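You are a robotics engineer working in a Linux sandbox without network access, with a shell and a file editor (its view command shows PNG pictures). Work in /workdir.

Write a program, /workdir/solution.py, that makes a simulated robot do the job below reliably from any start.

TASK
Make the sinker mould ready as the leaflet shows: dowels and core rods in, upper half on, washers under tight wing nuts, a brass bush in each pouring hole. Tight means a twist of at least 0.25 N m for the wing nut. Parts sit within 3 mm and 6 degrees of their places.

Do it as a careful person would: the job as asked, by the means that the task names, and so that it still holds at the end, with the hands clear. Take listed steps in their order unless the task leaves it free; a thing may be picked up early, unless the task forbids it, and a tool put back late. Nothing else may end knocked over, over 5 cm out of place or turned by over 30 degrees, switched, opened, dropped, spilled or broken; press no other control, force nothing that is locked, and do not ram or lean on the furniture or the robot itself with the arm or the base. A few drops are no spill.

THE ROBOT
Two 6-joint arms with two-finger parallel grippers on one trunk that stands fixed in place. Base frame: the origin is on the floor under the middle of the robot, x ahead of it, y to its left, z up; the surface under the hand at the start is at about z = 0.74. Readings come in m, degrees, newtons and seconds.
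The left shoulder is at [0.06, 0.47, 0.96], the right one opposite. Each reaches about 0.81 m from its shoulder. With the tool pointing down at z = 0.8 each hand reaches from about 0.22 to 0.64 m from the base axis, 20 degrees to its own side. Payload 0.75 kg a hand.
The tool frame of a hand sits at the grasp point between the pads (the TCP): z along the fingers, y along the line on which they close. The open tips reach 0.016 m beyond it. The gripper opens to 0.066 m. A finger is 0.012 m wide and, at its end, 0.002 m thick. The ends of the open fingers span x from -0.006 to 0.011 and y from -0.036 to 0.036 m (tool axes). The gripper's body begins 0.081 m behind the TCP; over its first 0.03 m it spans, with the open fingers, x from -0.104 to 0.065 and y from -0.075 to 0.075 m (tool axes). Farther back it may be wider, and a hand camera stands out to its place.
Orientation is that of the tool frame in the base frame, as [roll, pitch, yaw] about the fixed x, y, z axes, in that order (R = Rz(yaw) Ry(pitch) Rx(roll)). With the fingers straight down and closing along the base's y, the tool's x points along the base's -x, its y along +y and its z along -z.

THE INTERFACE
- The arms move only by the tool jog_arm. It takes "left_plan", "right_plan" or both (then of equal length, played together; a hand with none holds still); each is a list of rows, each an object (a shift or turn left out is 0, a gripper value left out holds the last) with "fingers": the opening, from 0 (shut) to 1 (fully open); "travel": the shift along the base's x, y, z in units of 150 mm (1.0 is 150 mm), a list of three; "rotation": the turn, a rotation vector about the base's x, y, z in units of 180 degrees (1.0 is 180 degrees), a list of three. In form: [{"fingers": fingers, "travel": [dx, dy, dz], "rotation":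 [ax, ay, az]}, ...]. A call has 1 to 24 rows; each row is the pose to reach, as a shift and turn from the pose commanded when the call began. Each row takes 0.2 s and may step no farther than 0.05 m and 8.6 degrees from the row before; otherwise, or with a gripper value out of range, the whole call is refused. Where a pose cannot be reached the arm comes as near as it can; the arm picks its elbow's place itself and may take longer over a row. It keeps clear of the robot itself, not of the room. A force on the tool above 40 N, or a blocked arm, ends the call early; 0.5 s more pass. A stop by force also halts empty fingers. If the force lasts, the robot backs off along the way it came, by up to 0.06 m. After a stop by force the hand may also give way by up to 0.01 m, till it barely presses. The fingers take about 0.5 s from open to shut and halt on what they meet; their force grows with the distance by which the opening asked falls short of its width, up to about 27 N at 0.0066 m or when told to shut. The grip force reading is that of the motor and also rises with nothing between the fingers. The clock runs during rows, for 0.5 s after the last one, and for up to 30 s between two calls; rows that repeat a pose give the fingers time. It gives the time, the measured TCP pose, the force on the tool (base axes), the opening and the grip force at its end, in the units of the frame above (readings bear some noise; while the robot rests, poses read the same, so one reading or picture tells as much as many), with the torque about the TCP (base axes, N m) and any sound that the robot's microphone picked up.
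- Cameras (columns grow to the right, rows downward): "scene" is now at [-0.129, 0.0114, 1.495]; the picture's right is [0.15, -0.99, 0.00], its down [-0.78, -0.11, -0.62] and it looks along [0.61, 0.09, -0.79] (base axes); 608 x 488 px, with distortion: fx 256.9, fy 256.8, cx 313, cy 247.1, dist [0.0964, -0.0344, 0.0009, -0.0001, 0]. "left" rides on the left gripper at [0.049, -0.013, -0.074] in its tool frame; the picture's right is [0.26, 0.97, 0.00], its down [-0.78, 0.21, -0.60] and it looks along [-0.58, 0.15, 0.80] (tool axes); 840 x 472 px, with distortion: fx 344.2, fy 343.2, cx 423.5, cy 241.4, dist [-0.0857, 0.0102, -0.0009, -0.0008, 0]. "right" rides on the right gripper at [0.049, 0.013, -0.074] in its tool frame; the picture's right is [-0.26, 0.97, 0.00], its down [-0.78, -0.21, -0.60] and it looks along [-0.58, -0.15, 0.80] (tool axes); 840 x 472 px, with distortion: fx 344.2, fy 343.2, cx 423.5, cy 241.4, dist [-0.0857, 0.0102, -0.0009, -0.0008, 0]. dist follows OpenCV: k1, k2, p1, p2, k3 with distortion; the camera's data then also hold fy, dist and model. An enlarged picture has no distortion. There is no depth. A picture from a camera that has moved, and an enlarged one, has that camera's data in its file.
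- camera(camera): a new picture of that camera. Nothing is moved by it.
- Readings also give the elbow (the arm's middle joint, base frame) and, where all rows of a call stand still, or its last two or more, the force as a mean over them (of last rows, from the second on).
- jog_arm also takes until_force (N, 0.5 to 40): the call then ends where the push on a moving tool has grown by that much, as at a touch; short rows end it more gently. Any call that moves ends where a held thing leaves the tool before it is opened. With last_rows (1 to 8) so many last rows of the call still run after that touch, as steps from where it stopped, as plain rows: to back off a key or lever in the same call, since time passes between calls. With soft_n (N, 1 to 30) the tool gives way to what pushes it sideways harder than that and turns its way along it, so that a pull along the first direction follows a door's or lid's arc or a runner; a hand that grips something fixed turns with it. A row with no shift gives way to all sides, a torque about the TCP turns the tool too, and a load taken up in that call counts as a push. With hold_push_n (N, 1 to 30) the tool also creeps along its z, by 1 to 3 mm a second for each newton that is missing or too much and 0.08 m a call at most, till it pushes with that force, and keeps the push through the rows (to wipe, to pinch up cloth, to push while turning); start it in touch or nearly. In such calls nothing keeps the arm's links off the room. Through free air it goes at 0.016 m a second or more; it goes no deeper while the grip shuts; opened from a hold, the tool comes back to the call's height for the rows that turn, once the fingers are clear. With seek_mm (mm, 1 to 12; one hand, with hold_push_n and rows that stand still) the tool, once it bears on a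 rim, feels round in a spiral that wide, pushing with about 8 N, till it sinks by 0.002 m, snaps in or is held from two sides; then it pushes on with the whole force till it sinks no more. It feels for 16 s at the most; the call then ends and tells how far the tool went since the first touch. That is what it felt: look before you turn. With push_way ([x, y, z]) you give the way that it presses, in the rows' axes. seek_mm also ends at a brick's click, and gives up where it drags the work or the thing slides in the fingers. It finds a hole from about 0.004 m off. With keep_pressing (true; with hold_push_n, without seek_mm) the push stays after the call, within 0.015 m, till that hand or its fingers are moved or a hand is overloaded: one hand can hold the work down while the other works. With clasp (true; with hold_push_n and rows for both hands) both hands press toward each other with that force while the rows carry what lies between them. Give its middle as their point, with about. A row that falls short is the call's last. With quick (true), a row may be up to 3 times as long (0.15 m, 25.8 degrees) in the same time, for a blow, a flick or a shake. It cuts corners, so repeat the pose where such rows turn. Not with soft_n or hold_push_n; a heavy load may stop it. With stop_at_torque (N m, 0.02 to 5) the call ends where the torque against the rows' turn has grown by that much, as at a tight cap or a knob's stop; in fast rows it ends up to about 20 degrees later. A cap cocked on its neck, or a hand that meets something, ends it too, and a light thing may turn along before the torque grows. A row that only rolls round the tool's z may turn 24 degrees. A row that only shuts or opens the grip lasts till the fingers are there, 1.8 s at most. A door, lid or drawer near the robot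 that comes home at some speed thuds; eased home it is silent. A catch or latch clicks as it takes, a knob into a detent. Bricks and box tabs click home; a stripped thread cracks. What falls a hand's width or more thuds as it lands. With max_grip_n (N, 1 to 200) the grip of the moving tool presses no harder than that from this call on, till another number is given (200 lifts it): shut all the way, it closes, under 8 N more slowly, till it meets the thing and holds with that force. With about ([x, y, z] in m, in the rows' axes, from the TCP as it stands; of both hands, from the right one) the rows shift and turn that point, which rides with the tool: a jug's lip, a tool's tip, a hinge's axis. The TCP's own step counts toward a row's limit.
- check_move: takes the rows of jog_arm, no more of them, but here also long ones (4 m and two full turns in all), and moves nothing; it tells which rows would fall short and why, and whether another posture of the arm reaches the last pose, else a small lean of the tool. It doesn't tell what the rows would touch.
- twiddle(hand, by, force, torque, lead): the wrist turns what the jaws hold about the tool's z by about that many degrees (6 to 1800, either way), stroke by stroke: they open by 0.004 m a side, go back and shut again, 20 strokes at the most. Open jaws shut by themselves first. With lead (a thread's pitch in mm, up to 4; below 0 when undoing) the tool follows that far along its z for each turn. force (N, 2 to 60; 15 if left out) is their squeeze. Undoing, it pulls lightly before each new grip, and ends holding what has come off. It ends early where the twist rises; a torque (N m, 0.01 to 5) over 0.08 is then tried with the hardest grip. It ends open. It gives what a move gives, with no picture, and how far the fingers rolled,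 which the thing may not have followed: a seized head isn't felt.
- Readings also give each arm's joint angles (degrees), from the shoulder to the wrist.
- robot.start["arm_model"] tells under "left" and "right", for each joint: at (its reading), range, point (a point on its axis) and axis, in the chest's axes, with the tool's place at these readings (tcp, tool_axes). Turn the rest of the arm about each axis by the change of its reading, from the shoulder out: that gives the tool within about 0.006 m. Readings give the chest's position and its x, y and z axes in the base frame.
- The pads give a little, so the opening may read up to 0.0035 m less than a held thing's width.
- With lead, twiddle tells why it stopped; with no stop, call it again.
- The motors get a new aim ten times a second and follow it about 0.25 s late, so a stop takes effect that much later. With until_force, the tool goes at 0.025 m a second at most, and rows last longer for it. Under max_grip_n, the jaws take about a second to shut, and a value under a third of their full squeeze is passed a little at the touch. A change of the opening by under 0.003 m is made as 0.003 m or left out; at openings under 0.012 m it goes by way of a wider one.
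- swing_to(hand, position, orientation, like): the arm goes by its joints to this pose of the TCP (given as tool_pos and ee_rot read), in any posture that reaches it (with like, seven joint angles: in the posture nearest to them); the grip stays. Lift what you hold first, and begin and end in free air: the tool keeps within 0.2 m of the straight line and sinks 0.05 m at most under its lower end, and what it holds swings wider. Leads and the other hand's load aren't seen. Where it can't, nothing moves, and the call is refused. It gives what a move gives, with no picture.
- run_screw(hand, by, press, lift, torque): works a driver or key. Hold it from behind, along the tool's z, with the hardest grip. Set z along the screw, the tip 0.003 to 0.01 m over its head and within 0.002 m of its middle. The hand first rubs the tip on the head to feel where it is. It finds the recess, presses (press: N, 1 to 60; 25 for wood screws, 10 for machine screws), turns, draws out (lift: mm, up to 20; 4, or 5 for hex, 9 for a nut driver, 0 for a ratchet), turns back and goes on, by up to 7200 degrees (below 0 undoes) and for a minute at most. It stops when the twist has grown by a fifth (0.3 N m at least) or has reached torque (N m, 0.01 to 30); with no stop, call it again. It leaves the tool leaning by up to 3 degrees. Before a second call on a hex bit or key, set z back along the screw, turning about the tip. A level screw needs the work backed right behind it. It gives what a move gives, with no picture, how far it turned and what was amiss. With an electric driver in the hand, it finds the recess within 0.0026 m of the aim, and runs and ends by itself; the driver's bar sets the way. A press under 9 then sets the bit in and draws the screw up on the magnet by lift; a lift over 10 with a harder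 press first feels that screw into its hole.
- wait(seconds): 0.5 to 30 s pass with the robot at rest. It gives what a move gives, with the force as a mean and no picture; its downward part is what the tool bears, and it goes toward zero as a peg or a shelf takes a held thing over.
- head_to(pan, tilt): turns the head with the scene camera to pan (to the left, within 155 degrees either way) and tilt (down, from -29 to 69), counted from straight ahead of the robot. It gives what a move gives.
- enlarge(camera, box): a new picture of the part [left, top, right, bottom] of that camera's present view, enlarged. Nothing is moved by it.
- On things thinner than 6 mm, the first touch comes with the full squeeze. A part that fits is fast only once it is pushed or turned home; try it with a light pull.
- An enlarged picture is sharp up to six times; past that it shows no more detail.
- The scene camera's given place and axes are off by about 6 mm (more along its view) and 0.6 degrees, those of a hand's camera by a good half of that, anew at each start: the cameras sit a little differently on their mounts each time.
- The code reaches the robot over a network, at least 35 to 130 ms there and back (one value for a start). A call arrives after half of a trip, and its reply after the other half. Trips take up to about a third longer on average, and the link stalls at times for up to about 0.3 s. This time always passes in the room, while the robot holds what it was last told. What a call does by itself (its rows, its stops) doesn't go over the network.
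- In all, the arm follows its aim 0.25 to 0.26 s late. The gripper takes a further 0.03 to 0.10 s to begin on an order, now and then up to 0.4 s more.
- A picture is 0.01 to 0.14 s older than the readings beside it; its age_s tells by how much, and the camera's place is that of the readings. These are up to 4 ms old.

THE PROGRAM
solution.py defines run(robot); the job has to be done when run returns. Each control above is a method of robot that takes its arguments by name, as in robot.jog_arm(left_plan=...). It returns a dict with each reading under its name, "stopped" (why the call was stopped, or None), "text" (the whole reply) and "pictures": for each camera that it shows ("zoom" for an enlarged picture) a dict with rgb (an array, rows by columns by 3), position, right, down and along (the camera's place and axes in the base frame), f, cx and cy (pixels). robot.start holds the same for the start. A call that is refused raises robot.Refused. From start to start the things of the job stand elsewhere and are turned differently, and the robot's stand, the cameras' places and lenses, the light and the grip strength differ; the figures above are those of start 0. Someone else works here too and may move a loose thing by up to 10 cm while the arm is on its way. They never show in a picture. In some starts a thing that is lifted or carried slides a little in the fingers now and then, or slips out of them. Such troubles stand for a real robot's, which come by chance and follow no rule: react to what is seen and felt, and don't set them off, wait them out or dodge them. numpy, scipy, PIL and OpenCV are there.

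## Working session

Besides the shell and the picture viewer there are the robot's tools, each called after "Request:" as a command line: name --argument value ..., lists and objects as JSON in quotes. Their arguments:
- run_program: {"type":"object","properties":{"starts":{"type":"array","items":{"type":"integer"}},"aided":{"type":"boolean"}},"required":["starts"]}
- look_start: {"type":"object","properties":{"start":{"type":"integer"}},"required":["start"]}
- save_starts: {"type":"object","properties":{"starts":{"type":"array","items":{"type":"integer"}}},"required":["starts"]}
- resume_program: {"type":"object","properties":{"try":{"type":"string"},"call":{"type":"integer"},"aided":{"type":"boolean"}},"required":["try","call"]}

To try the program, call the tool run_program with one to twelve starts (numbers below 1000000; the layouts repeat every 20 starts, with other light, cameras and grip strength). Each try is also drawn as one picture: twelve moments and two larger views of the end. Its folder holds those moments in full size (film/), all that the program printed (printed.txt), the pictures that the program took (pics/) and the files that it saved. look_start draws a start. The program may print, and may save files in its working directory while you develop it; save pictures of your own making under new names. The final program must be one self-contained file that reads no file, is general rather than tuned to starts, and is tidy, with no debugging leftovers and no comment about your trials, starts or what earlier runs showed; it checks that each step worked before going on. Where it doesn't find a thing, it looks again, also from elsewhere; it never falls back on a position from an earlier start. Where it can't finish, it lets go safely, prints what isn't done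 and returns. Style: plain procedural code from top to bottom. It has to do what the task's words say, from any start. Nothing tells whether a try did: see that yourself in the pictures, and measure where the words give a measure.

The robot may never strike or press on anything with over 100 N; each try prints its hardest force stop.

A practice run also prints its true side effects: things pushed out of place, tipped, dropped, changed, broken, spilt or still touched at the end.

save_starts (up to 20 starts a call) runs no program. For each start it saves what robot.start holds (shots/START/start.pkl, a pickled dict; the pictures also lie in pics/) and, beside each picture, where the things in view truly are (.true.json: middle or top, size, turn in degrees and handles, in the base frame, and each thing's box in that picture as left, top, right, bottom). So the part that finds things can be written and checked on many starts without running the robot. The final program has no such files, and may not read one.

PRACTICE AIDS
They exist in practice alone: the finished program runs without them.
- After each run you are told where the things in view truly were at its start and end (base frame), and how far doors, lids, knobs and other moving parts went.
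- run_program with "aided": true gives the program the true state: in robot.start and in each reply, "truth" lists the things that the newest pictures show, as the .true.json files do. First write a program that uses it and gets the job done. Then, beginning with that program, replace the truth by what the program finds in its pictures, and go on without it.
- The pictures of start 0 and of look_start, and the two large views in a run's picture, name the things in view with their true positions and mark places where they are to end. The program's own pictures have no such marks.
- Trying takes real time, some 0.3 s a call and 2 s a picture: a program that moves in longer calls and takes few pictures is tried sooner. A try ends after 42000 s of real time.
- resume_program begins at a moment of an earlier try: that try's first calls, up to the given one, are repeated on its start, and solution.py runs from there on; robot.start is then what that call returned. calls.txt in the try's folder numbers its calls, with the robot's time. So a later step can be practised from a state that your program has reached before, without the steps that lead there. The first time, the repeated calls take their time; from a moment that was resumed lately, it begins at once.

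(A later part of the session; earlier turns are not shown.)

```bash
cd /workdir; cat src/p7_move.py src/p9_job.py
```

```text
# ---------------------------------------------------------------- moving

PARKED = {hand: pose([0.25, SHOULDER[hand][1], 1.05]) @ DOWN for hand in HANDS}


def take_reply(job, hand, reply):
    arm = job.arms[hand]
    note_readings(job, reply)
    if reply["stopped"] or "out of reach" in reply["text"]:
        arm.aim, arm.astray = arm.q, True
        raise Trouble(f"the {hand} arm stopped: {reply['stopped'] or 'out of reach'}")


def send(job, hand, aims, opening=None, **options):
    """Commands the joint angles in aims one after the other."""
    arm = job.arms[hand]
    start, poses = chain(hand, arm.aim)[0], []
    for a, b in zip([arm.aim] + aims, aims):
        count = 1
        while True:
            path = [chain(hand, a + (b - a) * i / count)[0] for i in range(count + 1)]
            steps = np.array([gap(*pair) for pair in zip(path[1:], path)])
            excess = max(np.linalg.norm(steps[:, :3], axis=1).max() / 0.04, np.linalg.norm(steps[:, 3:], axis=1).max() / 0.146)
            if excess <= 1:
                break
            count = int(count * excess) + 1
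        poses += path[1:]
    grip = {}
    if opening is not None:
        arm.asked = min(opening, FULL_OPENING)
        grip["fingers"] = arm.asked / FULL_OPENING
    while poses:
        steps = [gap(T, start) for T in poses[:20]]
        rows = [dict(travel=list(d[:3] / 0.15), rotation=list(d[3:] / np.pi), **grip) for d in steps]
        take_reply(job, hand, job.robot.jog_arm(**{hand + "_plan": rows}, **options))
        start, poses = poses[len(steps) - 1], poses[20:]
    arm.aim = aims[-1]


def swing(job, hand, aim):
    """Commands joint angles directly, after which the commanded pose is known for sure."""
    arm, T = job.arms[hand], chain(hand, aim)[0]
    angles = Rotation.from_matrix(T[:3, :3]).as_euler("xyz", degrees=True)
    like = np.insert(aim / DEG * ([1] * 6 if hand == "right" else [-1, 1, 1, -1, 1, -1]), 2, 0)
    take_reply(job, hand, job.robot.swing_to(hand=hand, position=list(T[:3, 3]), orientation=list(angles), like=list(like)))
    arm.aim, arm.astray = aim, False


def aim_for(arm, hand, q, last):
    """The command under which the joints come from the readings last to rest at q, for all their sag and friction."""
    arm.way = np.where(np.abs(q - last) > 0.02 * DEG, np.sign(q - last), arm.way)
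    return q + yielding(hand, q, arm.load) + arm.way * FRICTION_LAG


def follow(job, hand, path, rest=0, **options):
    """Goes through a list of joint readings; a joint that turns back has its slack taken up first."""
    arm = job.arms[hand]
    before = arm.way
    aims = [aim_for(arm, hand, path[0], arm.q)]
    if (arm.way != before)[1:3].any():
        aims.insert(0, arm.q + yielding(hand, arm.q, arm.load) + 0.7 * arm.way * FRICTION_LAG)
    aims += [aim_for(arm, hand, q, last) for q, last in zip(path[1:], path)]
    send(job, hand, aims + aims[-1:] * rest, **options)


def creep(job, hand, T, point=TIP):
    """Makes a short move that brings a point of the tool exactly to its place.

    The shoulder sticks too much for that, so it stays as it is and the tool leans a little instead.
    """
    arm, q = job.arms[hand], solve(job, hand, T)
    stay = arm.q[1] - q[1]
    if abs(stay) < 2 * DEG:
        tool, points, axes = chain(hand, q)
        effect = np.vstack([np.cross(axes, apply(tool, point) - points).T / 0.01, axes.T])
        q += np.insert(np.linalg.lstsq(np.delete(effect, 1, 1), -stay * effect[:, 1], rcond=None)[0], 1, stay)
        arm.way[1] = 0
    swing(job, hand, aim_for(arm, hand, q, arm.q))


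def line_to(job, hand, T, pace):
    """The joint readings along the straight way to T, about pace apart."""
    start = tool_of(job, hand)
    d = gap(T, start)
    count = int(max(np.linalg.norm(d[:3]) / pace, np.linalg.norm(d[3:]) / (6 * DEG))) + 1
    return [readings_for(job, hand, nudge(start, d * i / count))[0] for i in range(1, count)] + [solve(job, hand, T)]


def glide(job, hand, T, pace=10 * MM, **options):
    follow(job, hand, line_to(job, hand, T, pace), **options)


def set_jaws(job, hand, opening):
    send(job, hand, [job.arms[hand].aim], opening)


def is_rolled(T):
    return abs(T[2, 1]) > 0.6


def lifted(job, hand, T, height):
    """T raised along the fingers' faces, and drawn toward the shoulder as far as the reach demands."""
    T = pose(height * (EZ if is_rolled(T) else unit(EZ - T[2, 1] * T[:3, 1]))) @ T
    excess = readings_for(job, hand, T)[1] - LONGEST_REACH + 2 * MM
    return pose(max(excess, 0) * unit(SHOULDER[hand] - apply(T, -WRIST_TO_TCP * EZ))) @ T


def route_to(job, hand, q):
    """Joint readings that lead to q, over whatever stands in the way."""
    arm, heights = job.arms[hand], room_of(job).body
    points = np.vstack(hand_points(FULL_OPENING) + hand_points(0)[:1])
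    if arm.held:
        points = np.vstack([points, apply(arm.held.T, FORMS[arm.held.kind].point[::5])])
    ends, routes = [tool_of(job, hand), tool_of(job, hand, q)], []
    for floor in TABLE + np.array([0, 0.07, 0.1, 0.13, 0.17, 0.22, 0.3]):
        rises = [max(0, floor - apply(T, points)[:, 2].min()) for T in ends]
        corners = [readings_for(job, hand, lifted(job, hand, T, rise))[0] for T, rise in zip(ends, rises)]
        corners = [arm.q] + [np.clip(corner, JOINT_LOW, JOINT_HIGH) for corner in corners] + [q]
        poses = np.array([tool_of(job, hand, a + (b - a) * share) for a, b, count in zip(corners, corners[1:], (4, 30, 4))
                          for share in np.linspace(0, 1, count)])
        space, wanted = headroom(heights, poses, points), 0.022
        for T, there in zip(ends, space[[0, -1]]):
            away = np.linalg.norm((poses - T)[:, :2] @ np.array([[0.05, 0], [0, 0.05], [0, 0], [1, 1]]), axis=1).max(-1)
            wanted = np.minimum(wanted, there - 3 * MM + 0.5 * away)
        routes.append((min(0, (space - wanted).min(), plinth_room(poses).min() + 5 * MM), corners[1:]))
        if routes[-1][0] == 0:
            break
    return max(routes, key=lambda way: way[0])[1]


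def regain(job, hand):
    """After a stop, lifts the hand and gives it a known command again."""
    arm = job.arms[hand]
    if arm.astray:
        arm.aim, arm.way = arm.q, np.zeros(6)
        T = tool_of(job, hand)
        glide(job, hand, lifted(job, hand, T, np.clip(TABLE + 0.2 - T[2, 3], 0.001, 0.09)))
        swing(job, hand, aim_for(arm, hand, arm.q, arm.q))


def go(job, hand, q, opening=None):
    regain(job, hand)
    arm, path = job.arms[hand], []
    for corner in route_to(job, hand, q):
        if np.abs(corner - (path[-1] if path else arm.q)).max() > 0.3 * DEG:
            path.append(corner)
    arm.parked = False
    follow(job, hand, path or [q], rest=1, opening=opening)


def park(job, hand):
    if not job.arms[hand].parked:
        go(job, hand, joints_for(hand, PARKED[hand])[0])
        job.arms[hand].parked = True


def travel(job, hand, T, opening=None):
    """Takes a hand to a pose in free air, with the other one out of the way."""
    q = solve(job, hand, T)
    park(job, HANDS[1 - HANDS.index(hand)])
    go(job, hand, q, opening)


# ---------------------------------------------------------------- knowing where everything is

def new_job(robot):
    job = Record(robot=robot, arms={}, things=[], front=0.22, clutter=np.full(MAP_SIZE, TABLE, np.float32),
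                 dice=np.random.default_rng(0), strokes=0, drawn_to=np.zeros(3))
    for kind in FITTINGS[:3] + tuple(kind for kind, count in PARTS.items() for _ in range(count)):
        first = FIRST_THING + 6 * len(job.things)
        job.things.append(Record(kind=kind, slot=slice(first, first + 6), seat=None, stud=None, tries=0))
    job.base = job.things[0]
    for hand in HANDS:
        read = read_pose(robot.start, hand)
        job.arms[hand] = Record(read=read, mount=inverse(read) @ camera_pose(robot.start["pictures"][hand]),
                                held=None, load=0, asked=FULL_OPENING, astray=True, parked=False)
    forget(job)
    note_readings(job, robot.start)
    return job


def forget(job):
    """Goes back to what is known without any picture."""
    job.error, job.P = np.zeros(FIRST_THING), np.zeros((job.things[-1].slot.stop,) * 2)
    job.green, job.hints, job.mistakes, job.calibrated = {}, [], [], False
    job.P[SCENE, SCENE] = doubt(6, 0.55)
    for hand in HANDS:
        job.P[ZEROS[hand], ZEROS[hand]] = np.diag(np.array([0.8, 0.4, 0.4, 2.6, 2.6, 2.6]) * DEG) ** 2
        job.P[STAND[hand], STAND[hand]] = doubt(np.array([9, 3, 2]), np.array([0.3, 0.4, 0.05]))
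        job.P[LOCAL[hand], LOCAL[hand]] = LOCAL_DOUBT
        job.P[MOUNT[hand], MOUNT[hand]] = doubt(np.array([3, 3.2, 4.5]), 0.3)
    for thing in job.things:
        thing.T, thing.hand, thing.sure, thing.surveyed = None, None, False, False


def survey(job):
    """With the hands out of the way, checks each thing's place in the scene camera's view and looks for the missing."""
    for hand in HANDS:
        park(job, hand)
    view = job.scene = scene_view(job)
    for thing in known(job, *LARGE):
        if not follow_up(job, view, thing, (1, 0.4), (5, 2.5)):
            lose(job, thing)
    for thing in loose(job):
        found = thing.stud is None and sight(job, view, thing)
        if found and not found.good:
            lose(job, thing)
    job.front = front_edge(job, view)
    discover(job, view)
    chart_clutter(job, view)
    for thing in known(job):
        thing.surveyed = True


def calibrate(job):
    """Shows each hand's camera the bench from several sides, which tells how the arm differs from its readings."""
    for hand, side in zip(HANDS, (1, -1)):
        for i, (x, y, yaw, lean) in enumerate(((0.36, 0.13, -140, 0), (0.4, 0.1, -70, -20), (0.42, 0.3, -20, -30),
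                                               (0.42, 0.35, 50, 15), (0.4, 0.2, 100, 0))):
            travel(job, hand, pose([x, side * y, TABLE + 0.16]) @ spin(2, side * yaw * DEG) @ spin(1, lean * DEG) @ DOWN)
            look(job, hand, rough=i < 3)
    job.calibrated = True
    chart_clutter(job, job.scene)


def view_from_above(job, point, distance=0.075, anew=False):
    """Takes a hand over a point, by the easiest way or so as to see it anew, and gives its view if it gets there."""
    poses = np.array([pose(point) @ spin(2, yaw * DEG) @ spin(1, lean * DEG) @ DOWN @ pose(-distance * EZ)
                      for yaw in range(0, 360, 15) for lean in range(-30, 41, 10)])
    ways = np.array([np.abs(readings_for(job, hand, poses)[0] - job.arms[hand].q).max(1) for hand in HANDS])
    cost = np.array([strain(job, hand, poses) for hand in HANDS]) + 3 * crowding(room_of(job), poses, FULL_OPENING)
    cost += 2 * np.abs(ways - job.dice.uniform(1.2, 2.6)) if anew else 0.5 * ways
    if cost.min() == np.inf:
        return None
    side, best = np.unravel_index(cost.argmin(), cost.shape)
    travel(job, HANDS[side], poses[best], FULL_OPENING)
    return look(job, HANDS[side])


def inspect(job, thing):
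    """Takes a close look at a part, from two sides if need be; one that is not there counts as missing."""
    for anew in (False, True):
        view = view_from_above(job, thing.T[:3, 3], anew=anew)
        if view and (follow_up(job, view, thing, (1, 1), (5, 4)) if thing.kind == "upper" else identify(job, view, thing)):
            thing.sure = True
            break
    else:
        job.mistakes.append((thing.kind, thing.T[:3, 3]))
        thing.T, thing.surveyed = None, False
    if view:
        discover(job, view)


def inspect_all(job):
    """Inspects each part that has not had a close look since it moved, and the places where missing ones last were."""
    last = SHOULDER["right"]
    for _ in range(50):
        things = [thing for thing in loose(job) if not thing.sure and thing.stud is None]
        if things:
            thing = min(things, key=lambda thing: np.linalg.norm(thing.T[:3, 3] - last))
            last = thing.T[:3, 3]
            inspect(job, thing)
        elif job.hints:
            kind, T = job.hints.pop()
            T[2, 3] = floor_under(job, lambda _: T[:3, 3]) + 0.01
            taken = any(np.linalg.norm((thing.T - T)[:2, 3]) < 0.01 for thing in loose(job, kind))
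            if kind in PARTS and missing(job, kind) and not taken:
                believe(job, missing(job, kind)[0], T, doubt(5, 5))


def search_bench(job, kind):
    """Goes over the bench with the hands' cameras until nothing of a kind is missing."""
    job.mistakes = []
    for x, way in ((job.front + 0.08, 1), (job.front + 0.22, -1)):
        for y in np.arange(-0.52, 0.53, 0.13) * way:
            view = missing(job, kind) and view_from_above(job, np.array([x, y, TABLE + 0.02]), 0.11, anew=True)
            if view:
                discover(job, view)
                inspect_all(job)


def take_stock(job):
    survey(job)
    if not job.calibrated:
        calibrate(job)
    for thing in job.things[:3]:
        if thing.T is None:
            search_bench(job, thing.kind)
    if job.base.T is None:
        raise Trouble("the mould is not found")
    inspect_all(job)


# ---------------------------------------------------------------- the job

# How often a part is picked up, the base is drawn, and a trouble may follow another with no part seated between them.
MOST_TRIES, MOST_STROKES, MOST_IDLE = 14, 12, 12


def free_seats(job, kind):
    taken = [thing.seat for thing in job.things if thing.kind == kind and thing.seat is not None]
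    return [seat for seat in SEATS[kind] if all(np.linalg.norm(gap(seat, other)[:3]) > 0.01 for other in taken)]


def lies_on_mould(job, thing):
    return (np.abs(apply(inverse(job.base.T), thing.T[:3, 3])[:2]) < (0.13, 0.055)).all()


def move_part(job, things, seats, barred=0):
    """Takes one of some parts a step toward one of the seats, or to a parking place; tells whether any has a grip."""
    kind = things[0].kind
    route = plan_route(job, kind, [job.base.T @ seat for seat in seats], barred)
    move = min((best_move(job, thing, route) for thing in things), key=lambda move: move.cost - 20 * lies_on_mould(job, move.thing))
    if move.cost == np.inf:
        return False
    thing, hand = move.thing, pick_up(job, move, route)
    index, turned = best_place(job, hand, route)
    if index >= len(seats):
        set_down(job, hand, route, index, turned)
    elif kind == "nut":
        start_nut(job, hand, seats[index])
    else:
        insert(job, hand, seats[index] @ turned)
        believe_on_base(job, thing, seats[index] @ turned, SEAT_PLAY[kind])
        let_go(job, hand)
        if not note_seat(job, thing, seats):
            raise Trouble(f"the {kind} does not sit right")
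    return True


def make_room(job, things):
    """Takes a neighbour away from parts that the fingers can't get at."""
    def distance(other):
        return min(np.linalg.norm((other.T - thing.T)[:2, 3]) for thing in things) - FORMS[other.kind].radius

    barred = sum(np.linalg.norm(MAP_POINTS - thing.T[:2, 3], axis=-1) < 0.08 for thing in things).astype(np.float32)
    for other in sorted((other for other in loose(job) if other not in things), key=distance):
        if distance(other) < 0.06 and other.stud is None and move_part(job, [other], [], barred):
            return
    for thing in things:
        thing.sure = False
    raise Trouble(f"no grip for a {things[0].kind}")


def fit_kind(job, kind):
    """Takes all parts of a kind to their seats."""
    while free_seats(job, kind):
        inspect_all(job)
        if not loose(job, kind):
            search_bench(job, kind)
        things = [thing for thing in loose(job, kind) if thing.tries < MOST_TRIES]
        started = [thing for thing in things if thing.stud is not None]
        if not things:
            raise Trouble(f"no {kind} is to be had")
        if started:
            run_down(job, started[0])
        elif not move_part(job, things, free_seats(job, kind)):
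            make_room(job, things)


def bring_mould_near(job):
    """Draws the base to where the hands can work on it, after taking the parts on its way aside."""
    before = job.strokes
    while job.strokes < MOST_STROKES and np.linalg.norm(job.base.T[:3, 3] - job.drawn_to) > 0.02:
        strokes = plan_drags(job)
        if not strokes:
            job.drawn_to = job.base.T[:3, 3]
            break
        swept = swept_cells(strokes)
        in_way = [thing for thing in loose(job) if swept.ravel()[cells_of(apply(thing.T, FORMS[thing.kind].point))].any()]
        if not any(move_part(job, [thing], [], cv2.dilate(swept, disc(10))) for thing in in_way if not thing.tries):
            job.strokes += 1
            drag(job, strokes[0])
        inspect_all(job)
    if job.strokes > before:
        take_stock(job)


def check_seated(job, kind):
    """Looks whether the seated parts of a kind still sit right; one that does not is loose again."""
    view = None
    for thing in sorted(known(job, kind), key=lambda thing: thing.seat[0, 3]):
        seat = min(SEATS[kind], key=lambda seat: np.linalg.norm(gap(seat, thing.seat)[:3]))
        local = seat @ spin(2, yaw_of(inverse(seat) @ thing.seat))
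        for tries in range(view is None, 3):
            view = view_from_above(job, (job.base.T @ seat)[:3, 3], anew=tries > 1) if tries else view
            believe_on_base(job, thing, local, SEAT_PLAY[kind])
            thing.sure = not view or bool(follow_up(job, view, thing, (0.3, 1), (3, 10)))
            if note_seat(job, thing, [seat]):
                break
        else:
            thing.sure = False
            raise Trouble(f"a {kind} has left its seat")


def free_hand(job, hand):
    """After a trouble, lifts a hand clear and has it set down what it still holds."""
    arm = job.arms[hand]
    if arm.held and not is_gripping(arm):
        lose(job, arm.held)
        arm.held, arm.load = None, 0
    if not arm.held and is_gripping(arm):
        set_jaws(job, hand, arm.opening + 6 * MM)
    arm.astray |= not arm.parked
    regain(job, hand)
    if arm.held:
        find_held(job, hand, look(job, hand))
        try:
            route = plan_route(job, arm.held.kind, [])
            place = best_place(job, hand, route)
        except Trouble:
            route = plan_route(job, arm.held.kind, [], tilts=[pose(R=place_of(job, arm.held)[:3, :3])])
            place = best_place(job, hand, route)
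        set_down(job, hand, route, *place)


def do_job(job):
    take_stock(job)
    bring_mould_near(job)
    for kind in PARTS:
        if kind == "upper" and free_seats(job, kind):
            check_seated(job, "dowel")
            check_seated(job, "rod")
        fit_kind(job, kind)
    check_seated(job, "bush")


def clear_hands(job):
    for _ in range(4):
        try:
            for hand in HANDS:
                free_hand(job, hand)
            for hand in HANDS:
                park(job, hand)
            return
        except (Trouble, job.robot.Refused) as trouble:
            print(trouble)


def run(robot):
    job = new_job(robot)
    robot.head_to(pan=0, tilt=52)
    most_left, idle = np.inf, 0
    while idle < MOST_IDLE:
        try:
            do_job(job)
            break
        except (Trouble, robot.Refused) as trouble:
            print(trouble)
        left = sum(len(free_seats(job, kind)) for kind in PARTS)
        most_left, idle = min(left, most_left), 0 if left < most_left else idle + 1
        clear_hands(job)
        if idle % 4 == 3 and not any(arm.held for arm in job.arms.values()):
            forget(job)
    clear_hands(job)
    undone = [f"{len(free_seats(job, kind))} {kind}" for kind in PARTS if free_seats(job, kind)]
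    print("Not in place: " + ", ".join(undone) if undone else "The mould is ready.")
```

```bash
cd /workdir; cat src/p8_handle.py
```

```text
# ---------------------------------------------------------------- picking up and putting down

UPPER_MASS = 0.5
# How far above its seat a part first meets the mould, and the points of the part that meet it (millimetres).
ENTRY = dict(dowel=15, rod=3.5, upper=28, washer=12, nut=8, bush=7.6)
LEADS = dict(dowel=[(0, 0, -15)], rod=[(0, 0, -10), (0, 0, 37)], upper=[(x, 0, -8) for x in STUD_X],
             washer=[(0, 0, -2)], nut=[(0, 0, -10)], bush=[(0, 0, -11)])
# How far a part that has been let into its seat may be from it.
SEAT_PLAY = {kind: doubt(np.array([0.4, 1.2 if kind == "rod" else 0.4, 2.5]), 0.5) for kind in PARTS}
# The wrist's strokes on a wing nut: the fingers go some way before they meet the wings.
WING_PLAY = 43 * DEG
STROKE, STROKE_END = np.pi + WING_PLAY, 160 * DEG
ROUND_HUB, CLEAR_OF_WINGS = 22 * MM, 58 * MM
# The torque (N m) to which a nut is tightened; it leaves a margin for the friction in the wrist.
TIGHT = 0.5


def opening_for(room, T, width):
    """The widest opening for which the finger tips have room at T."""
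    spaces = np.array([tip_room(room.tips, T[None], width, play)[0] for play in PLAYS])
    return width + PLAYS[np.argmax(spaces > min(spaces.max(), 0) - MM)]


def grip_pose(job, move):
    """The tool's pose for a move's grip, with the finger tips just clear of the ground, and the opening to come with."""
    room, T = room_of(job, move.thing), move.thing.T @ move.turn @ move.grip.T
    opening = opening_for(room, T, move.grip.width)
    space = tip_room(room.plain.ravel(), T[None], move.grip.width, opening - move.grip.width)[0]
    return lifted(job, move.hand, T, np.clip(0.7 * MM - space, 0, LEEWAY)), opening


def come_down(job, hand, T, point):
    """Lowers a point of the tool the last centimetre, making up for what the first steps missed."""
    extra = np.zeros(3)
    for height in (11, 7, 3, 0, 0, 0):
        goal = lifted(job, hand, T, height * MM)
        creep(job, hand, pose(extra) @ goal, point)
        off = apply(tool_of(job, hand), point) - apply(goal, point)
        if not height and off[2] < 0.6 * MM:
            break
        extra -= off * ([0.4, 0.4, 0] if height else [0, 0, 0.8])


def is_gripping(arm):
    return arm.opening > arm.asked + 0.7 * MM


def check_loose(job, hand, thing):
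    if not follow_up(job, look(job, hand, thing), thing, (0.7, 1.5), (3, 6)):
        thing.sure = False
        raise Trouble(f"the {thing.kind} is not where it was")
    if thing.kind == "nut":
        settle(job, thing)


def find_held(job, hand, view):
    """Tells whether a view shows how the held part sits in the hand."""
    thing = job.arms[hand].held
    if not is_gripping(job.arms[hand]):
        raise Trouble(f"the {thing.kind} has slipped out of the hand")
    return bool(follow_up(job, view, thing, (0.4, 1.5), (2.5, 9)))


def check_held(job, hand, view):
    if not find_held(job, hand, view):
        raise Trouble(f"the {job.arms[hand].held.kind} is not seen in the hand")


def pick_up(job, move, route):
    """Takes a part and tells in which hand; the move is chosen anew if a closer look speaks against it."""
    thing = move.thing
    thing.tries += 1
    for _ in range(3):
        T, opening = grip_pose(job, move)
        travel(job, move.hand, lifted(job, move.hand, T, 0.05), opening)
        check_loose(job, move.hand, thing)
        costs = grip_costs(job, room_of(job, thing), [thing.T], move.turn[None], [move.grip])[0]
        if costs[0, HANDS.index(move.hand), 0] < move.effort + 2:
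            break
        move = best_move(job, thing, route)
        if move.cost == np.inf:
            raise Trouble(f"no grip for the {thing.kind}")
    else:
        raise Trouble(f"no steady grip for the {thing.kind}")
    hand, arm = move.hand, job.arms[move.hand]
    glide(job, hand, lifted(job, hand, grip_pose(job, move)[0], 0.016), rest=1)
    check_loose(job, hand, thing)
    T, opening = grip_pose(job, move)
    set_jaws(job, hand, opening)
    come_down(job, hand, T, TIP)
    set_jaws(job, hand, 0)
    thing.sure = thing.surveyed = False
    for board in known(job, *BOARDS):
        if np.linalg.norm((board.T - T)[:2, 3]) < 0.18:
            shake(job, board, 0.3, 0.1)
    if not (is_gripping(arm) and -4.5 * MM < arm.opening - move.grip.width < 3 * MM):
        set_jaws(job, hand, opening)
        raise Trouble(f"the fingers missed the {thing.kind}")
    meant = inverse(move.grip.T)
    held = nudge(meant, gap(inverse(tool_of(job, hand)) @ thing.T @ move.turn, meant) * [1, 0, 1, 0, 1, 0])
    believe(job, thing, held, doubt(0.8, 8 if thing.kind == "nut" else 2.5), hand)
    arm.held, arm.grip, arm.load = thing, move.grip, UPPER_MASS * (thing.kind == "upper")
    glide(job, hand, lifted(job, hand, T, 0.045), 7 * MM, rest=1)
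    check_held(job, hand, look(job, hand))
    return hand


def let_go(job, hand):
    """Opens the hand and draws it up; the part has been entered where it should come to rest, and is looked for there."""
    arm = job.arms[hand]
    thing, T = arm.held, tool_of(job, hand)
    arm.held, arm.load = None, 0
    if thing.kind == "upper":
        follow(job, hand, [arm.q])
    set_jaws(job, hand, opening_for(room_of(job, thing), T, arm.grip.width))
    if is_rolled(T):
        T = pose(T[:3, 2] * [-0.026, -0.026, -0.002]) @ T
        glide(job, hand, T, 7 * MM, rest=1)
    glide(job, hand, lifted(job, hand, T, 0.04), 7 * MM, rest=1)
    thing.sure = bool(follow_up(job, look(job, hand, thing), thing, (0.3, 1), (3, 10)))


def set_down(job, hand, route, index, turned):
    """Lets a held part go at a place of its route, from which it falls into that place's rest."""
    thing, goal, rest = job.arms[hand].held, route.places[index] @ turned, route.rests[index] @ turned
    travel(job, hand, lifted(job, hand, goal @ inverse(thing.T), 0.04))
    glide(job, hand, lifted(job, hand, goal @ inverse(thing.T), 0.018), rest=1)
    height = -0.5 * MM if find_held(job, hand, look(job, hand)) else 3 * MM
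    come_down(job, hand, raised(goal, height) @ inverse(thing.T), thing.T[:3, 3])
    rest = nudge(rest, np.r_[gap(place_of(job, thing), goal)[:2], 0, 0, 0, 0])
    believe(job, thing, rest, doubt(0.8, 2), sway=np.diag([1, 1, 0, 0, 0, 1]) @ tool_sway(job, hand, rest[:3, 3]))
    let_go(job, hand)


def misfit(job, thing, seat):
    """How far each leading point of a part is from where it belongs."""
    leads = np.array(LEADS[thing.kind]) * MM
    return apply(place_of(job, thing), leads) - apply(job.base.T @ seat, leads)


def hold_over(job, hand, seat, height):
    """Holds a part some millimetres over a seat."""
    thing = job.arms[hand].held
    lead = apply(thing.T, np.mean(LEADS[thing.kind], 0) * MM)
    creep(job, hand, raised(job.base.T @ seat, height * MM) @ inverse(thing.T), lead)


def check_both(job, hand):
    """Finds a held part and the mould in one picture; the upper half hides the mould from the hand's own camera."""
    thing, view = job.arms[hand].held, look(job, hand, job.base)
    check_held(job, hand, view)
    if thing.kind == "upper":
        view = glance(job, job.base.T[:3, 3] + 0.04 * EZ)
    if not follow_up(job, view, job.base, (0.3, 0.1), (2.5, 1.5)):
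        raise Trouble("the mould is not where it was")
    if thing.kind == "upper":
        sight(job, view, thing)


def line_up(job, hand, seat, extra):
    """Brings a held part just over where it enters a seat; extra gathers what the aim has to lead by."""
    thing = job.arms[hand].held
    height = ENTRY[thing.kind] + 2.5
    for tries in range(8):
        for more in (6, 3, 0):
            hold_over(job, hand, pose(extra) @ seat, height + more)
        if not tries:
            check_both(job, hand)
        off = misfit(job, thing, seat) @ job.base.T[:3, :3] - height * MM * EZ
        if np.linalg.norm(off[:, :2], axis=1).max() < (0.4 + 0.07 * tries) * MM:
            break
        extra -= off.mean(0) * (0.6 if tries else 0.3)


def insert(job, hand, seat):
    """Lowers a held part into its seat, with a new aim each time that it lands on the rim."""
    thing, extra = job.arms[hand].held, np.zeros(3)
    entry = ENTRY[thing.kind]
    travel(job, hand, lifted(job, hand, job.base.T @ seat @ inverse(thing.T), (entry + 25) * MM))
    check_both(job, hand)
    glide(job, hand, raised(job.base.T @ seat, (entry + 6) * MM) @ inverse(thing.T), 6 * MM)
    for tries in range(8):
        aim = pose(np.r_[job.dice.normal(size=2), 0] * 0.12 * tries * MM) @ seat
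        line_up(job, hand, aim, extra)
        for depth in (1, 4, 7):
            hold_over(job, hand, pose(extra) @ aim, entry - depth)
            height = misfit(job, thing, seat)[:, 2].max() / MM
            if height < entry - 3 or height > entry - depth + 4:
                break
        if thing.kind == "upper":
            check_both(job, hand)
        if thing.kind == "nut" or misfit(job, thing, seat)[:, 2].max() < max(entry - 2.5, 1.5) * MM:
            break
    else:
        raise Trouble(f"the {thing.kind} does not go in")
    for height in [] if thing.kind in ("nut", "washer") else [*range(int(entry) - 10, 0, -5), -1, -4, -7]:
        if misfit(job, thing, seat)[:, 2].mean() < 0.8 * MM:
            break
        hold_over(job, hand, pose(extra) @ aim, height)


def note_seat(job, thing, seats):
    """Enters a part as seated if it is seen in one of some seats, and tells so."""
    local = inverse(job.base.T) @ thing.T
    for seat in seats if thing.sure else ():
        askew = np.linalg.norm(gap(local, seat)[3:]) if thing.kind == "upper" else angle_between(local[:3, 2], seat[:3, 2])
        if np.linalg.norm(gap(local, seat)[:3]) < 2.5 * MM and askew < 5 * DEG:
            thing.seat = local
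            job.base.kind = "mould" if thing.kind == "upper" else job.base.kind
            carry_along(job)
    return thing.seat is not None


# ---------------------------------------------------------------- the wing nuts

def on_stud(job, hand, nut, vague=False):
    """Looks at a nut on its stud and gives its height over the seat."""
    view = look(job, hand, job.base)
    if not follow_up(job, view, job.base, (0.2, 0.1), (2.5, 1.5)):
        raise Trouble("the mould is not where it was")
    seat, local = nut.stud, inverse(job.base.T @ nut.stud) @ nut.T
    for height, angle, least in ((0.6, 8, 0.6), (2.5, 45, 0))[vague:]:
        spread = doubt(np.array([0.2, 0.2, height]), np.array([0.3, 0.3, angle]))
        believe_on_base(job, nut, seat @ pose(local[2, 3] * EZ) @ spin(2, yaw_of(local)), spread)
        found = sight(job, view, nut, least=least)
        if found and found.good:
            return nut.T[2, 3] - (job.base.T @ seat)[2, 3]
    nut.stud, nut.sure = None, False
    raise Trouble("the nut is not on its stud")


def over_stud(job, nut, height):
    """The tool's pose on the stud's axis and square to the wings, with the tips at a height over the nut's seat."""
    return job.base.T @ nut.stud @ spin(2, yaw_of(inverse(job.base.T) @ nut.T)) @ pose(height * EZ) @ DOWN @ pose(-TIP * EZ)


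def wound_back(job, hand, T):
    """T turned by half turns so that the wrist has a whole stroke ahead of it."""
    roll, first = readings_for(job, hand, T)[0][5], STROKE_END - STROKE - 20 * DEG
    return T @ spin(2, (roll - first) % np.pi + first - roll)


def straddle(job, hand, nut):
    """Sets the open hand round the nut, ready for a stroke."""
    arm = job.arms[hand]
    for _ in range(4):
        T = wound_back(job, hand, over_stud(job, nut, -4 * MM))
        roll = readings_for(job, hand, T)[0][5]
        if abs(roll - arm.q[5]) > 15 * DEG:
            swing(job, hand, np.r_[arm.aim[:5], roll])
        off = apply(tool_of(job, hand), TIP * EZ) - apply(T, TIP * EZ)
        if np.linalg.norm(off * [1, 1, 0.5]) < 1.5 * MM:
            break
        creep(job, hand, T, TIP * EZ)


def twist(job, hand):
    """Rolls the wrist clockwise to the end of its stroke; tells whether it met a resistance before."""
    arm = job.arms[hand]
    for _ in range(6):
        axis, angles = chain(hand, arm.aim)[0][:3, 2], np.arange(8 * DEG, min(STROKE_END + 4 * DEG - arm.aim[5], 3), 8 * DEG)
        if not len(angles):
            break
        rows = [dict(rotation=list(axis * angle / np.pi)) for angle in angles]
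        reply = job.robot.jog_arm(**{hand + "_plan": rows}, stop_at_torque=0.3)
        stopped = reply["stopped"] or ""
        if "torque" in stopped or "left the tool" in stopped:
            note_readings(job, reply)
            swing(job, hand, np.r_[arm.aim[:5], arm.q[5]])
            if "torque" in stopped:
                return True
        else:
            take_reply(job, hand, reply)
            arm.aim = arm.aim + angles[-1] * np.eye(6)[5]
    return False


def tighten(job, hand):
    """Presses on the wings until the wrist steadily bears the torque that is wanted; tells whether it came to that."""
    arm, torques = job.arms[hand], [0]
    while len(torques) < 16 and arm.q[5] < JOINT_HIGH[5] - 4 * DEG and min(torques[-2:]) < TIGHT:
        swing(job, hand, np.r_[arm.aim[:5], arm.q[5] + 4 * DEG])
        torques.append(arm.torque)
    swing(job, hand, np.r_[arm.aim[:5], arm.q[5] - 3 * DEG])
    return min(torques[-2:]) >= TIGHT


def start_nut(job, hand, seat):
    """Sets a held nut on its stud, gives it its first turn and lets go."""
    arm = job.arms[hand]
    nut = arm.held
    roll = readings_for(job, hand, job.base.T @ seat @ inverse(nut.T))[0][5]
    insert(job, hand, seat @ spin(2, roll + STROKE_END))
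    twist(job, hand)
    local = seat @ pose(7 * MM * EZ) @ spin(2, yaw_of(inverse(job.base.T) @ place_of(job, nut)))
    believe_on_base(job, nut, local, doubt(1, 1))
    arm.held, nut.stud = None, seat
    set_jaws(job, hand, CLEAR_OF_WINGS)
    creep(job, hand, tool_of(job, hand))


def run_down(job, nut):
    """Turns a started nut down by its wings between loose fingers, and tightens it."""
    above = over_stud(job, nut, 0.025)
    hand = min(HANDS, key=lambda hand: strain(job, hand, np.array([wound_back(job, hand, above)]))[0] + job.arms[hand].parked)
    if np.linalg.norm((tool_of(job, hand) - above)[:3, 3]) > 0.04:
        travel(job, hand, wound_back(job, hand, above), CLEAR_OF_WINGS)
    heights = [on_stud(job, hand, nut, vague=True)]
    while len(heights) < 24 and (len(heights) < 6 or heights[-1] < heights[-6] - MM):
        straddle(job, hand, nut)
        heights.append(on_stud(job, hand, nut))
        straddle(job, hand, nut)
        set_jaws(job, hand, ROUND_HUB)
        tight = twist(job, hand) and tighten(job, hand)
        nut.T = pose(nut.T[:3, 3]) @ spin(2, yaw_of(tool_of(job, hand)) + WING_PLAY)
        set_jaws(job, hand, CLEAR_OF_WINGS)
        if tight:
            glide(job, hand, lifted(job, hand, tool_of(job, hand), 0.03), rest=1)
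            on_stud(job, hand, nut)
            nut.sure = True
            if note_seat(job, nut, [nut.stud]):
                return
            break
    raise Trouble("the nut does not go down")


# ---------------------------------------------------------------- drawing the base

def compliance(hand, q):
    T, points, axes = chain(hand, q)
    J = np.cross(axes, T[:3, 3] - points).T
    return J / STIFFNESS @ J.T


def draw_along(job, stroke):
    """Eases the weight of the gripped base and leads it along a stroke, pulling as hard as it takes."""
    hand, arm = stroke.hand, job.arms[stroke.hand]
    first, end = tool_of(job, hand), np.array([stroke.end * DRAG_X, BLOCK_Y * MM, 0])
    goal, lift = on_base(stroke.states[-1], *end[:2]), -3 if abs(first[2, 1]) > 0.1 else 3
    pull = 4 * unit(goal - apply(job.base.T, end)[:2])
    for _ in range(len(stroke.states) + 8):
        T = tool_of(job, hand)
        step = goal - apply(T, TIP)[:2]
        if np.linalg.norm(step) < 6 * MM or arm.opening < 0.045:
            break
        step *= min(1, 0.012 / np.linalg.norm(step))
        wanted = pose(np.r_[apply(T, TIP)[:2] + step, apply(first, TIP)[2]]) @ spin(2, yaw_of(T @ inverse(first)))
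        q, reach = readings_for(job, hand, wanted @ pose(R=first[:3, :3]) @ pose(-TIP))
        if reach > LONGEST_REACH:
            break
        aim = q + yielding(hand, q, 0, np.r_[pull, lift]) + np.sign(q - arm.q) * FRICTION_LAG * [1, 1, 1, 0, 0, 0]
        send(job, hand, [(aim + arm.aim) / 2, aim, aim])
        short = step - (apply(tool_of(job, hand), TIP) - apply(T, TIP))[:2]
        pull = pull + 0.8 * np.linalg.solve(compliance(hand, q)[:2, :2], short)
        pull *= min(1, 28 / np.linalg.norm(pull))
    for _ in range(2):
        send(job, hand, [arm.q + yielding(hand, arm.q, 0)] * 2)


def drag(job, stroke):
    """Takes the base by one end, draws it along a stroke and finds it again."""
    hand, base = stroke.hand, job.base
    travel(job, hand, lifted(job, hand, base.T @ stroke.grip, 0.06), FULL_OPENING)
    check_loose(job, hand, base)
    glide(job, hand, lifted(job, hand, base.T @ stroke.grip, 0.025), rest=1)
    glide(job, hand, base.T @ stroke.grip, 6 * MM, rest=1)
    set_jaws(job, hand, 0)
    held = inverse(tool_of(job, hand)) @ base.T
    try:
        draw_along(job, stroke)
    except Trouble as trouble:
        print(trouble)
    T = tool_of(job, hand)
    believe(job, base, pose([*(T @ held)[:2, 3], TABLE]) @ spin(2, yaw_of(T @ held)), doubt(0.01, 0.01))
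    for board in known(job, *BOARDS):
        shake(job, board, 1, 0.3)
    set_jaws(job, hand, FULL_OPENING)
    glide(job, hand, lifted(job, hand, T, 0.07), rest=1)
    if not follow_up(job, look(job, hand, base), base, (7, 3.5), (14, 7)):
        raise Trouble("the base is not where it was drawn")
```

```bash
cd /workdir; cat dev/s.sh dev/w.sh dev/mk.sh dev/m.py; cat dev/trace.py; bash dev/s.sh 033 150 14
```

```text
# short summary of runs: troubles and ends
for d in /workdir/runs/$1_*; do echo "== $(basename $d) picks $(grep -c PICK $d/out.txt) drags $(grep -c DRAG $d/out.txt)"; awk '/^\[/{n=$1} /^!|\] !|ready|Not in place|Error|TIGHTEN False/{print n, $0}' $d/out.txt | cut -c1-${2:-130} | head -${3:-25}; done
# window of a log: w.sh run from to [width] [extra grep -v]
grep -v "^  File\|^    \|^Trace" /workdir/runs/$1/out.txt | awk -v a=$2 -v b=$3 '/^\[[0-9]/{n=substr($1,2)+0} n>=a&&n<=b' | grep -v "see base\|see mould\|see nut board\|see rod board${5:+\\|$5}" | cut -c1-${4:-150}
cd /workdir; if [ "$1" = e0 ]; then cat src/p[1-9]_*.py dev/aid.py > solution.py; else cat src/p[1-9]_*.py dev/aid.py dev/trace.py dev/$1.py dev/logwrap.py > solution.py; fi; python3 dev/undef.py
import sys,cv2,numpy as np
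# m.py run cols scale n1 n2 ... (n or n:x0,y0,x1,y1)
run,cols,sc=sys.argv[1],int(sys.argv[2]),float(sys.argv[3]); ims=[]
for a in sys.argv[4:]:
    n,*b=a.split(':'); r=run
    if '/' in n: r,n=n.split('/')
    im=cv2.imread(f'/workdir/runs/{r}/v{n}.jpg')
    if b: x0,y0,x1,y1=map(int,b[0].split(',')); im=im[y0:y1,x0:x1]
    im=cv2.resize(im,None,fx=sc,fy=sc,interpolation=cv2.INTER_AREA if sc<1 else cv2.INTER_CUBIC); cv2.putText(im,n,(4,16),0,.5,(0,255,255)); ims.append(im)
h=max(i.shape[0] for i in ims); w=max(i.shape[1] for i in ims); W=np.zeros((h*((len(ims)+cols-1)//cols),w*cols,3),np.uint8)
for k,i in enumerate(ims): W[(k//cols)*h:(k//cols)*h+i.shape[0],(k%cols)*w:(k%cols)*w+i.shape[1]]=i
cv2.imwrite('/workdir/m.png',W)

# ---- tracing
PEND=[]; TRUTH=[]
def flush(job):
    while PEND: v,n=PEND.pop(); overlay(job,v,f'v{n}')
def wrap(name):
    def deco(f):
        old=globals()[name]; globals()[name]=lambda *a,**k: f(old,*a,**k)
    return deco
def P(job,*a): print(f'[{_n(job)}]',*a)
def mm(v): return np.round(np.asarray(v)*1e3,1).tolist()
def ck(job): flush(job); save(job,f'c{_n(job)}')
def terr(job,th):
    if th.T is None: return ''
    L=job.robot._log; T=place_of(job,th); tr=next((e[2]['truth'] for e in L[::-1] if 'truth' in e[2]),[])
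    c=[(np.array(t['centre'])-(th.kind in('base','mould'))*.03*EZ,t['tilt']) for t in tr if NAMES.get(t['name'])==th.kind.replace('mould','base')]
    if not c: return f'tilt {angle_between(T[:3,2],EZ)/DEG:.0f}'
    p,tilt=min(c,key=lambda x:np.linalg.norm(x[0]-T[:3,3]))
    return f'err{mm(T[:3,3]-p)} tilt {angle_between(T[:3,2],EZ)/DEG:.0f}/{tilt:.0f}'
def nm(job,th): return f'{th.kind}#{job.things.index(th)}'
@wrap('hand_view')
def _(old,job,hand):
    flush(job); v=old(job,hand); PEND.append((v,_n(job))); return v
@wrap('glance')
def _(old,job,p):
    flush(job); v=old(job,p); PEND.append((v,_n(job))); return v
@wrap('send')
def _(old,job,*a,**k): flush(job); return old(job,*a,**k)
@wrap('swing')
def _(old,job,*a,**k): flush(job); return old(job,*a,**k)
@wrap('follow_up')
def _(old,job,view,th,*a):
    T0=th.T; f=old(job,view,th,*a)
    P(job,'  see',th.kind,'held' if th.hand else '',f'{f.support:.2f} w{f.weight:.0f}' if f else 'NOT SEEN',np.round(gap(th.T,T0)*U6,1).tolist(),terr(job,th)); return f
@wrap('inspect')
def _(old,job,th):
    T0=th.T; old(job,th); P(job,'inspect' if th.sure else '!inspect',nm(job,th),th.sure,mm(T0[:3,3]),mm((th.T-T0)[:3,3]) if th.T is not None else None,terr(job,th))
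@wrap('discover')
def _(old,job,view):
    m=missing(job); old(job,view)
    if m and len(m)<20: P(job,'discover',view.camera,[(nm(job,t),mm(t.T[:3,3])) if t.T is not None else nm(job,t) for t in m])
    elif m: P(job,'discover first, missing',[nm(job,t) for t in missing(job)])
@wrap('survey')
def _(old,job):
    ck(job); s=[t for t in loose(job) if t.sure]; old(job); P(job,'SURVEY doubts',[nm(job,t) for t in s if not t.sure]); overlay(job,job.scene,f'v{_n(job)}')
@wrap('pick_up')
def _(old,job,m,route):
    P(job,'PICK',nm(job,m.thing),mm(m.thing.T[:3,3]),'up',m.thing.T[2,:3].round(2).tolist(),m.hand,'grip',[g is m.grip for g in GRIPS[m.thing.kind]].index(True),f'cost {m.cost:.1f}/{m.effort:.1f}')
    return old(job,m,route)
@wrap('set_jaws')
def _(old,job,hand,o): old(job,hand,o); P(job,'  jaws',round(o*1e3,1),'->',round(job.arms[hand].opening*1e3,1),'N',job.robot._log[-1][2][hand+'_finger_force'])
@wrap('misfit')
def _(old,job,th,goal):
    r=old(job,th,goal); P(job,'  misfit',mm(r),'F',job.arms[th.hand].force if th.hand else ''); return r
@wrap('set_down')
def _(old,job,hand,route,i,turned):
    goal=route.places[i]@turned
    P(job,'SET DOWN',mm(goal[:3,3]),goal[2,:3].round(1),'q',(readings_for(job,hand,goal@inverse(job.arms[hand].held.T))[0]/DEG).round()); return old(job,hand,route,i,turned)
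@wrap('insert')
def _(old,job,hand,seat): P(job,'INSERT',mm(seat[:3,3])); return old(job,hand,seat)
@wrap('note_seat')
def _(old,job,th,seats):
    L=inverse(job.base.T)@th.T; seat=min(seats,key=lambda s:np.linalg.norm((s-L)[:3,3]))
    r=old(job,th,seats); P(job,'SEATED' if r else '!UNSEATED',nm(job,th),np.round(gap(L,seat)*U6,1)[:3].tolist(),round(angle_between(L[:3,2],seat[:3,2])/DEG,1)); return r
@wrap('move_part')
def _(old,job,*a): ck(job); return old(job,*a)
@wrap('run_down')
def _(old,job,*a): ck(job); return old(job,*a)
@wrap('clear_hands')
def _(old,job): ck(job); P(job,'CLEAR'); return old(job)
@wrap('forget')
def _(old,job): print('!FORGET') if hasattr(job,'P') else 0; return old(job)
@wrap('on_stud')
def _(old,job,hand,nut,**k):
    y=yaw_of(nut.T); r=old(job,hand,nut,**k); P(job,'  on stud %.1f yaw %.0f (%.0f)'%(r/MM,yaw_of(nut.T)/DEG,y/DEG),terr(job,nut)); return r
@wrap('tighten')
def _(old,job,hand):
    n=len(job.robot._log); r=old(job,hand); P(job,'TIGHTEN',r,[e[2][hand+'_moment'][2] for e in job.robot._log[n:]]); return r
@wrap('drag')
def _(old,job,s):
    ck(job); P(job,'DRAG',s.hand,s.end,len(s.states),'tool z',s.grip[:3,2].round(2),'to',s.states[-1]*[1e3,1e3,1/DEG]); old(job,s)
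    P(job,'  base at',mm(job.base.T[:2,3]),round(yaw_of(job.base.T)/DEG,1))
class Trouble(Exception):
    def __str__(s): return '!! '+s.args[0]
== 033_start100 picks 15 drags 1
[344] [344] !UNSEATED dowel#3 [-0.0, -0.0, 0.0] 0.0
[404] [404] !UNSEATED upper#10 [0.2, -0.3, 7.3] 2.8
[404] !! the upper does not sit right
[420] [420] !UNSEATED dowel#4 [0.0, 0.0, 0.0] 0.0
[422] [422] !UNSEATED dowel#4 [-0.0, 0.0, 0.0] 0.0
[422] !! a dowel has left its seat
[440] [440] !inspect dowel#4 False [282.3, -52.0, 772.0] None 
[447] [447] !inspect dowel#4 False [237.4, -402.9, 747.2] None 
[453] [453] !inspect dowel#4 False [238.7, -295.6, 748.0] None 
[469] [469] !inspect dowel#4 False [398.8, -145.0, 746.4] [79.4, 2.1, 0.1] err[197.2, -91.0, -25.6] tilt 88/2
[473] [473] !inspect dowel#4 False [478.2, -143.0, 746.4] None 
[529] !! no grip for a dowel
[571] !! no grip for a dowel
[571] !FORGET
== 033_start107 picks 23 drags 5
[238] !! the dowel is not seen in the hand
[334] [334] !UNSEATED rod#7 [0.1, 0.2, 2.5] 0.9
[334] !! the rod does not sit right
[451] [451] !UNSEATED rod#5 [-0.0, 0.4, 3.0] 0.7
[451] !! the rod does not sit right
[509] [509] !UNSEATED rod#5 [-0.0, 0.7, 2.6] 1.1
[509] !! the rod does not sit right
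[685] [685] !UNSEATED dowel#3 [0.0, 0.0, 0.0] 0.0
[832] !! no way to put the washer down
[939] !! out of the left hand's reach
[1065] !! the left arm stopped: stopped (left hand): the held thing left the tool; the commanded pose is now the measured one
[1222] !! the left arm stopped: stopped (left hand): the held thing left the tool; the commanded pose is now the measured one
[1249] !! the nut is not on its stud
[1267] [1267] !inspect nut#14 False [355.8, -17.7, 802.2] None 
== 033_start109 picks 13 drags 3
[319] !! the rod is not seen in the hand
[363] !! the rod is not seen in the hand
[406] !! the rod is not seen in the hand
[507] [507] !UNSEATED dowel#3 [0.0, -0.0, 0.0] 0.0
[512] [512] !UNSEATED rod#9 [-0.0, -0.0, 0.0] 0.0
[514] [514] !UNSEATED rod#7 [0.0, -0.0, 0.0] 0.0
[571] [571] !UNSEATED upper#10 [-0.1, -1.1, 6.1] 2.5
[571] !! the upper does not sit right
[587] [587] !UNSEATED dowel#4 [-0.0, -0.0, 0.0] 0.0
[589] [589] !UNSEATED dowel#4 [-0.0, -0.0, 0.0] 0.0
[589] !! a dowel has left its seat
[607] [607] !inspect dowel#4 False [381.2, -34.1, 772.0] None 
[618] [618] !inspect dowel#4 False [584.0, -343.1, 745.9] None 
[631] [631] !inspect dowel#4 False [338.5, -89.5, 746.0] None 
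== 033_start112 picks 20 drags 4
[478] [478] !UNSEATED dowel#4 [0.0, 0.0, 0.0] 0.0
[483] [483] !UNSEATED rod#5 [0.0, -0.0, -0.0] 0.0
[674] !! the nut does not go down
[1076] The mould is ready.
```

```bash
cd /workdir; bash dev/w.sh 033_start107 215 240 140; bash dev/w.sh 033_start109 295 320 140; python3 dev/m.py 033_start107 2 0.75 225 238 033_start109/319 033_start109/363 2>&1 | tail -1; ls runs/033_start107 | grep "^v2[0-4]" | tr '\n' ' '; ls runs/033_start109 | grep "^v3[0-6]" | tr '\n' ' '
```

```text
[216]   see dowel held 0.75 w45 [-0.2, -0.1, 0.3, 0.0, -0.1, -0.0] err[-2.3, 0.6, -0.3] tilt 0/0
[222]   jaws 19.7 -> 19.8 N 0.1
[224]   see dowel  0.79 w68 [-0.5, -0.4, -0.5, 0.6, -1.5, -0.0] err[-2.1, 0.2, -0.5] tilt 2/0
[224] PICK dowel#3 [329.9, 40.2, 754.5] up [0.02, -0.02, 1.0] left grip 35 cost 0.2/0.0
[228]   see dowel  0.80 w69 [-0.5, -0.7, 0.2, -0.4, 0.6, 0.0] err[-2.6, -0.8, -0.3] tilt 1/0
[230]   see dowel  0.79 w67 [0.1, -0.2, 0.0, -0.3, 0.0, -0.0] err[-2.5, -0.9, -0.3] tilt 1/0
[231]   jaws 19.7 -> 20.0 N 0.0
[236]   jaws 0.0 -> 8.7 N 31.1
[238]   see dowel held NOT SEEN [0.0, 0.0, 0.0, 0.0, 0.0, 0.0] err[-3.4, -0.3, -0.4] tilt 2/3
!! the dowel is not seen in the hand
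[238] CLEAR
[295]   see rod held 0.73 w66 [0.0, 0.0, -0.1, -0.3, -0.2, -0.0] err[-7.4, 0.4, 0.7] tilt 90/4
[295]   misfit [[-0.2, -1.7, 7.7], [-0.2, -1.7, 7.9]] F [ 4.6 -5.9  0.4]
[298]   misfit [[0.1, -0.4, 6.6], [0.1, -0.4, 6.5]] F [ 5.  -6.1 -0.4]
[299]   misfit [[-0.3, 0.2, 2.8], [-0.4, 0.3, 2.8]] F [ 5.3 -5.3  1.1]
[300]   misfit [[-0.8, 0.9, 0.7], [-0.8, 0.9, 0.8]] F [-7.7  9.6  3.9]
[301]   misfit [[-0.2, 0.4, 0.5], [-0.4, 0.6, 0.5]] F [ 2.4 -4.4  9.2]
[301]   misfit [[-0.2, 0.4, 0.5], [-0.4, 0.6, 0.5]] F [ 2.4 -4.4  9.2]
[301]   misfit [[-0.2, 0.4, 0.5], [-0.4, 0.6, 0.5]] F [ 2.4 -4.4  9.2]
[302]   jaws 22.2 -> 21.7 N 0.1
[304]   see rod  0.77 w111 [-0.6, -0.4, 1.0, 0.2, 0.3, -0.8] err[-7.9, 0.7, 1.0] tilt 90/1
[304] SEATED rod#6 [-0.0, 0.7, 1.0] 0.8
[304] PICK rod#8 [384.3, 364.7, 758.7] up [-0.02, 1.0, 0.0] left grip 19 cost 0.6/0.2
[306]   see rod  0.82 w112 [-0.0, -0.1, 0.2, 1.9, 0.2, -0.1] err[-8.7, 1.6, 0.9] tilt 90/0
[308]   see rod  0.77 w113 [-0.0, 0.1, -0.0, 0.4, 0.2, 0.2] err[-8.8, 1.8, 0.9] tilt 90/0
[309]   jaws 22.2 -> 21.7 N 0.0
[314]   jaws 0.0 -> 11.8 N 31.9
[316]   see rod held 0.73 w64 [-0.3, -0.1, -0.2, 2.3, -1.9, 0.3] err[-8.4, 1.3, 0.8] tilt 88/0
[316] INSERT [-34.0, 4.5, 32.0]
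[319]   see rod held NOT SEEN [0.0, 0.0, 0.0, 0.0, 0.0, 0.0] err[-7.8, 0.9, 0.5] tilt 90/2
!! the rod is not seen in the hand
[319] CLEAR

v20.jpg v2001.jpg v2004.jpg v2006.jpg v2008.jpg v2010.jpg v2012.jpg v2014.jpg v2016.jpg v2018.jpg v202.jpg v2020.jpg v2024.jpg v2026.jpg v2028.jpg v2030.jpg v204.jpg v212.jpg v216.jpg v22.jpg v224.jpg v228.jpg v230.jpg v238.jpg v24.jpg v241.jpg v244.jpg v304.jpg v306.jpg v308.jpg v31.jpg v316.jpg v319.jpg v322.jpg v325.jpg v33.jpg v334.jpg v347.jpg v349.jpg v35.jpg v351.jpg v353.jpg v361.jpg v363.jpg v366.jpg v369.jpg 
```

```bash
cd /workdir; python3 dev/m.py 033_start107 2 0.75 230 238 033_start109/316 033_start109/319 2>&1 | tail -1
```

```text
(no output)
```

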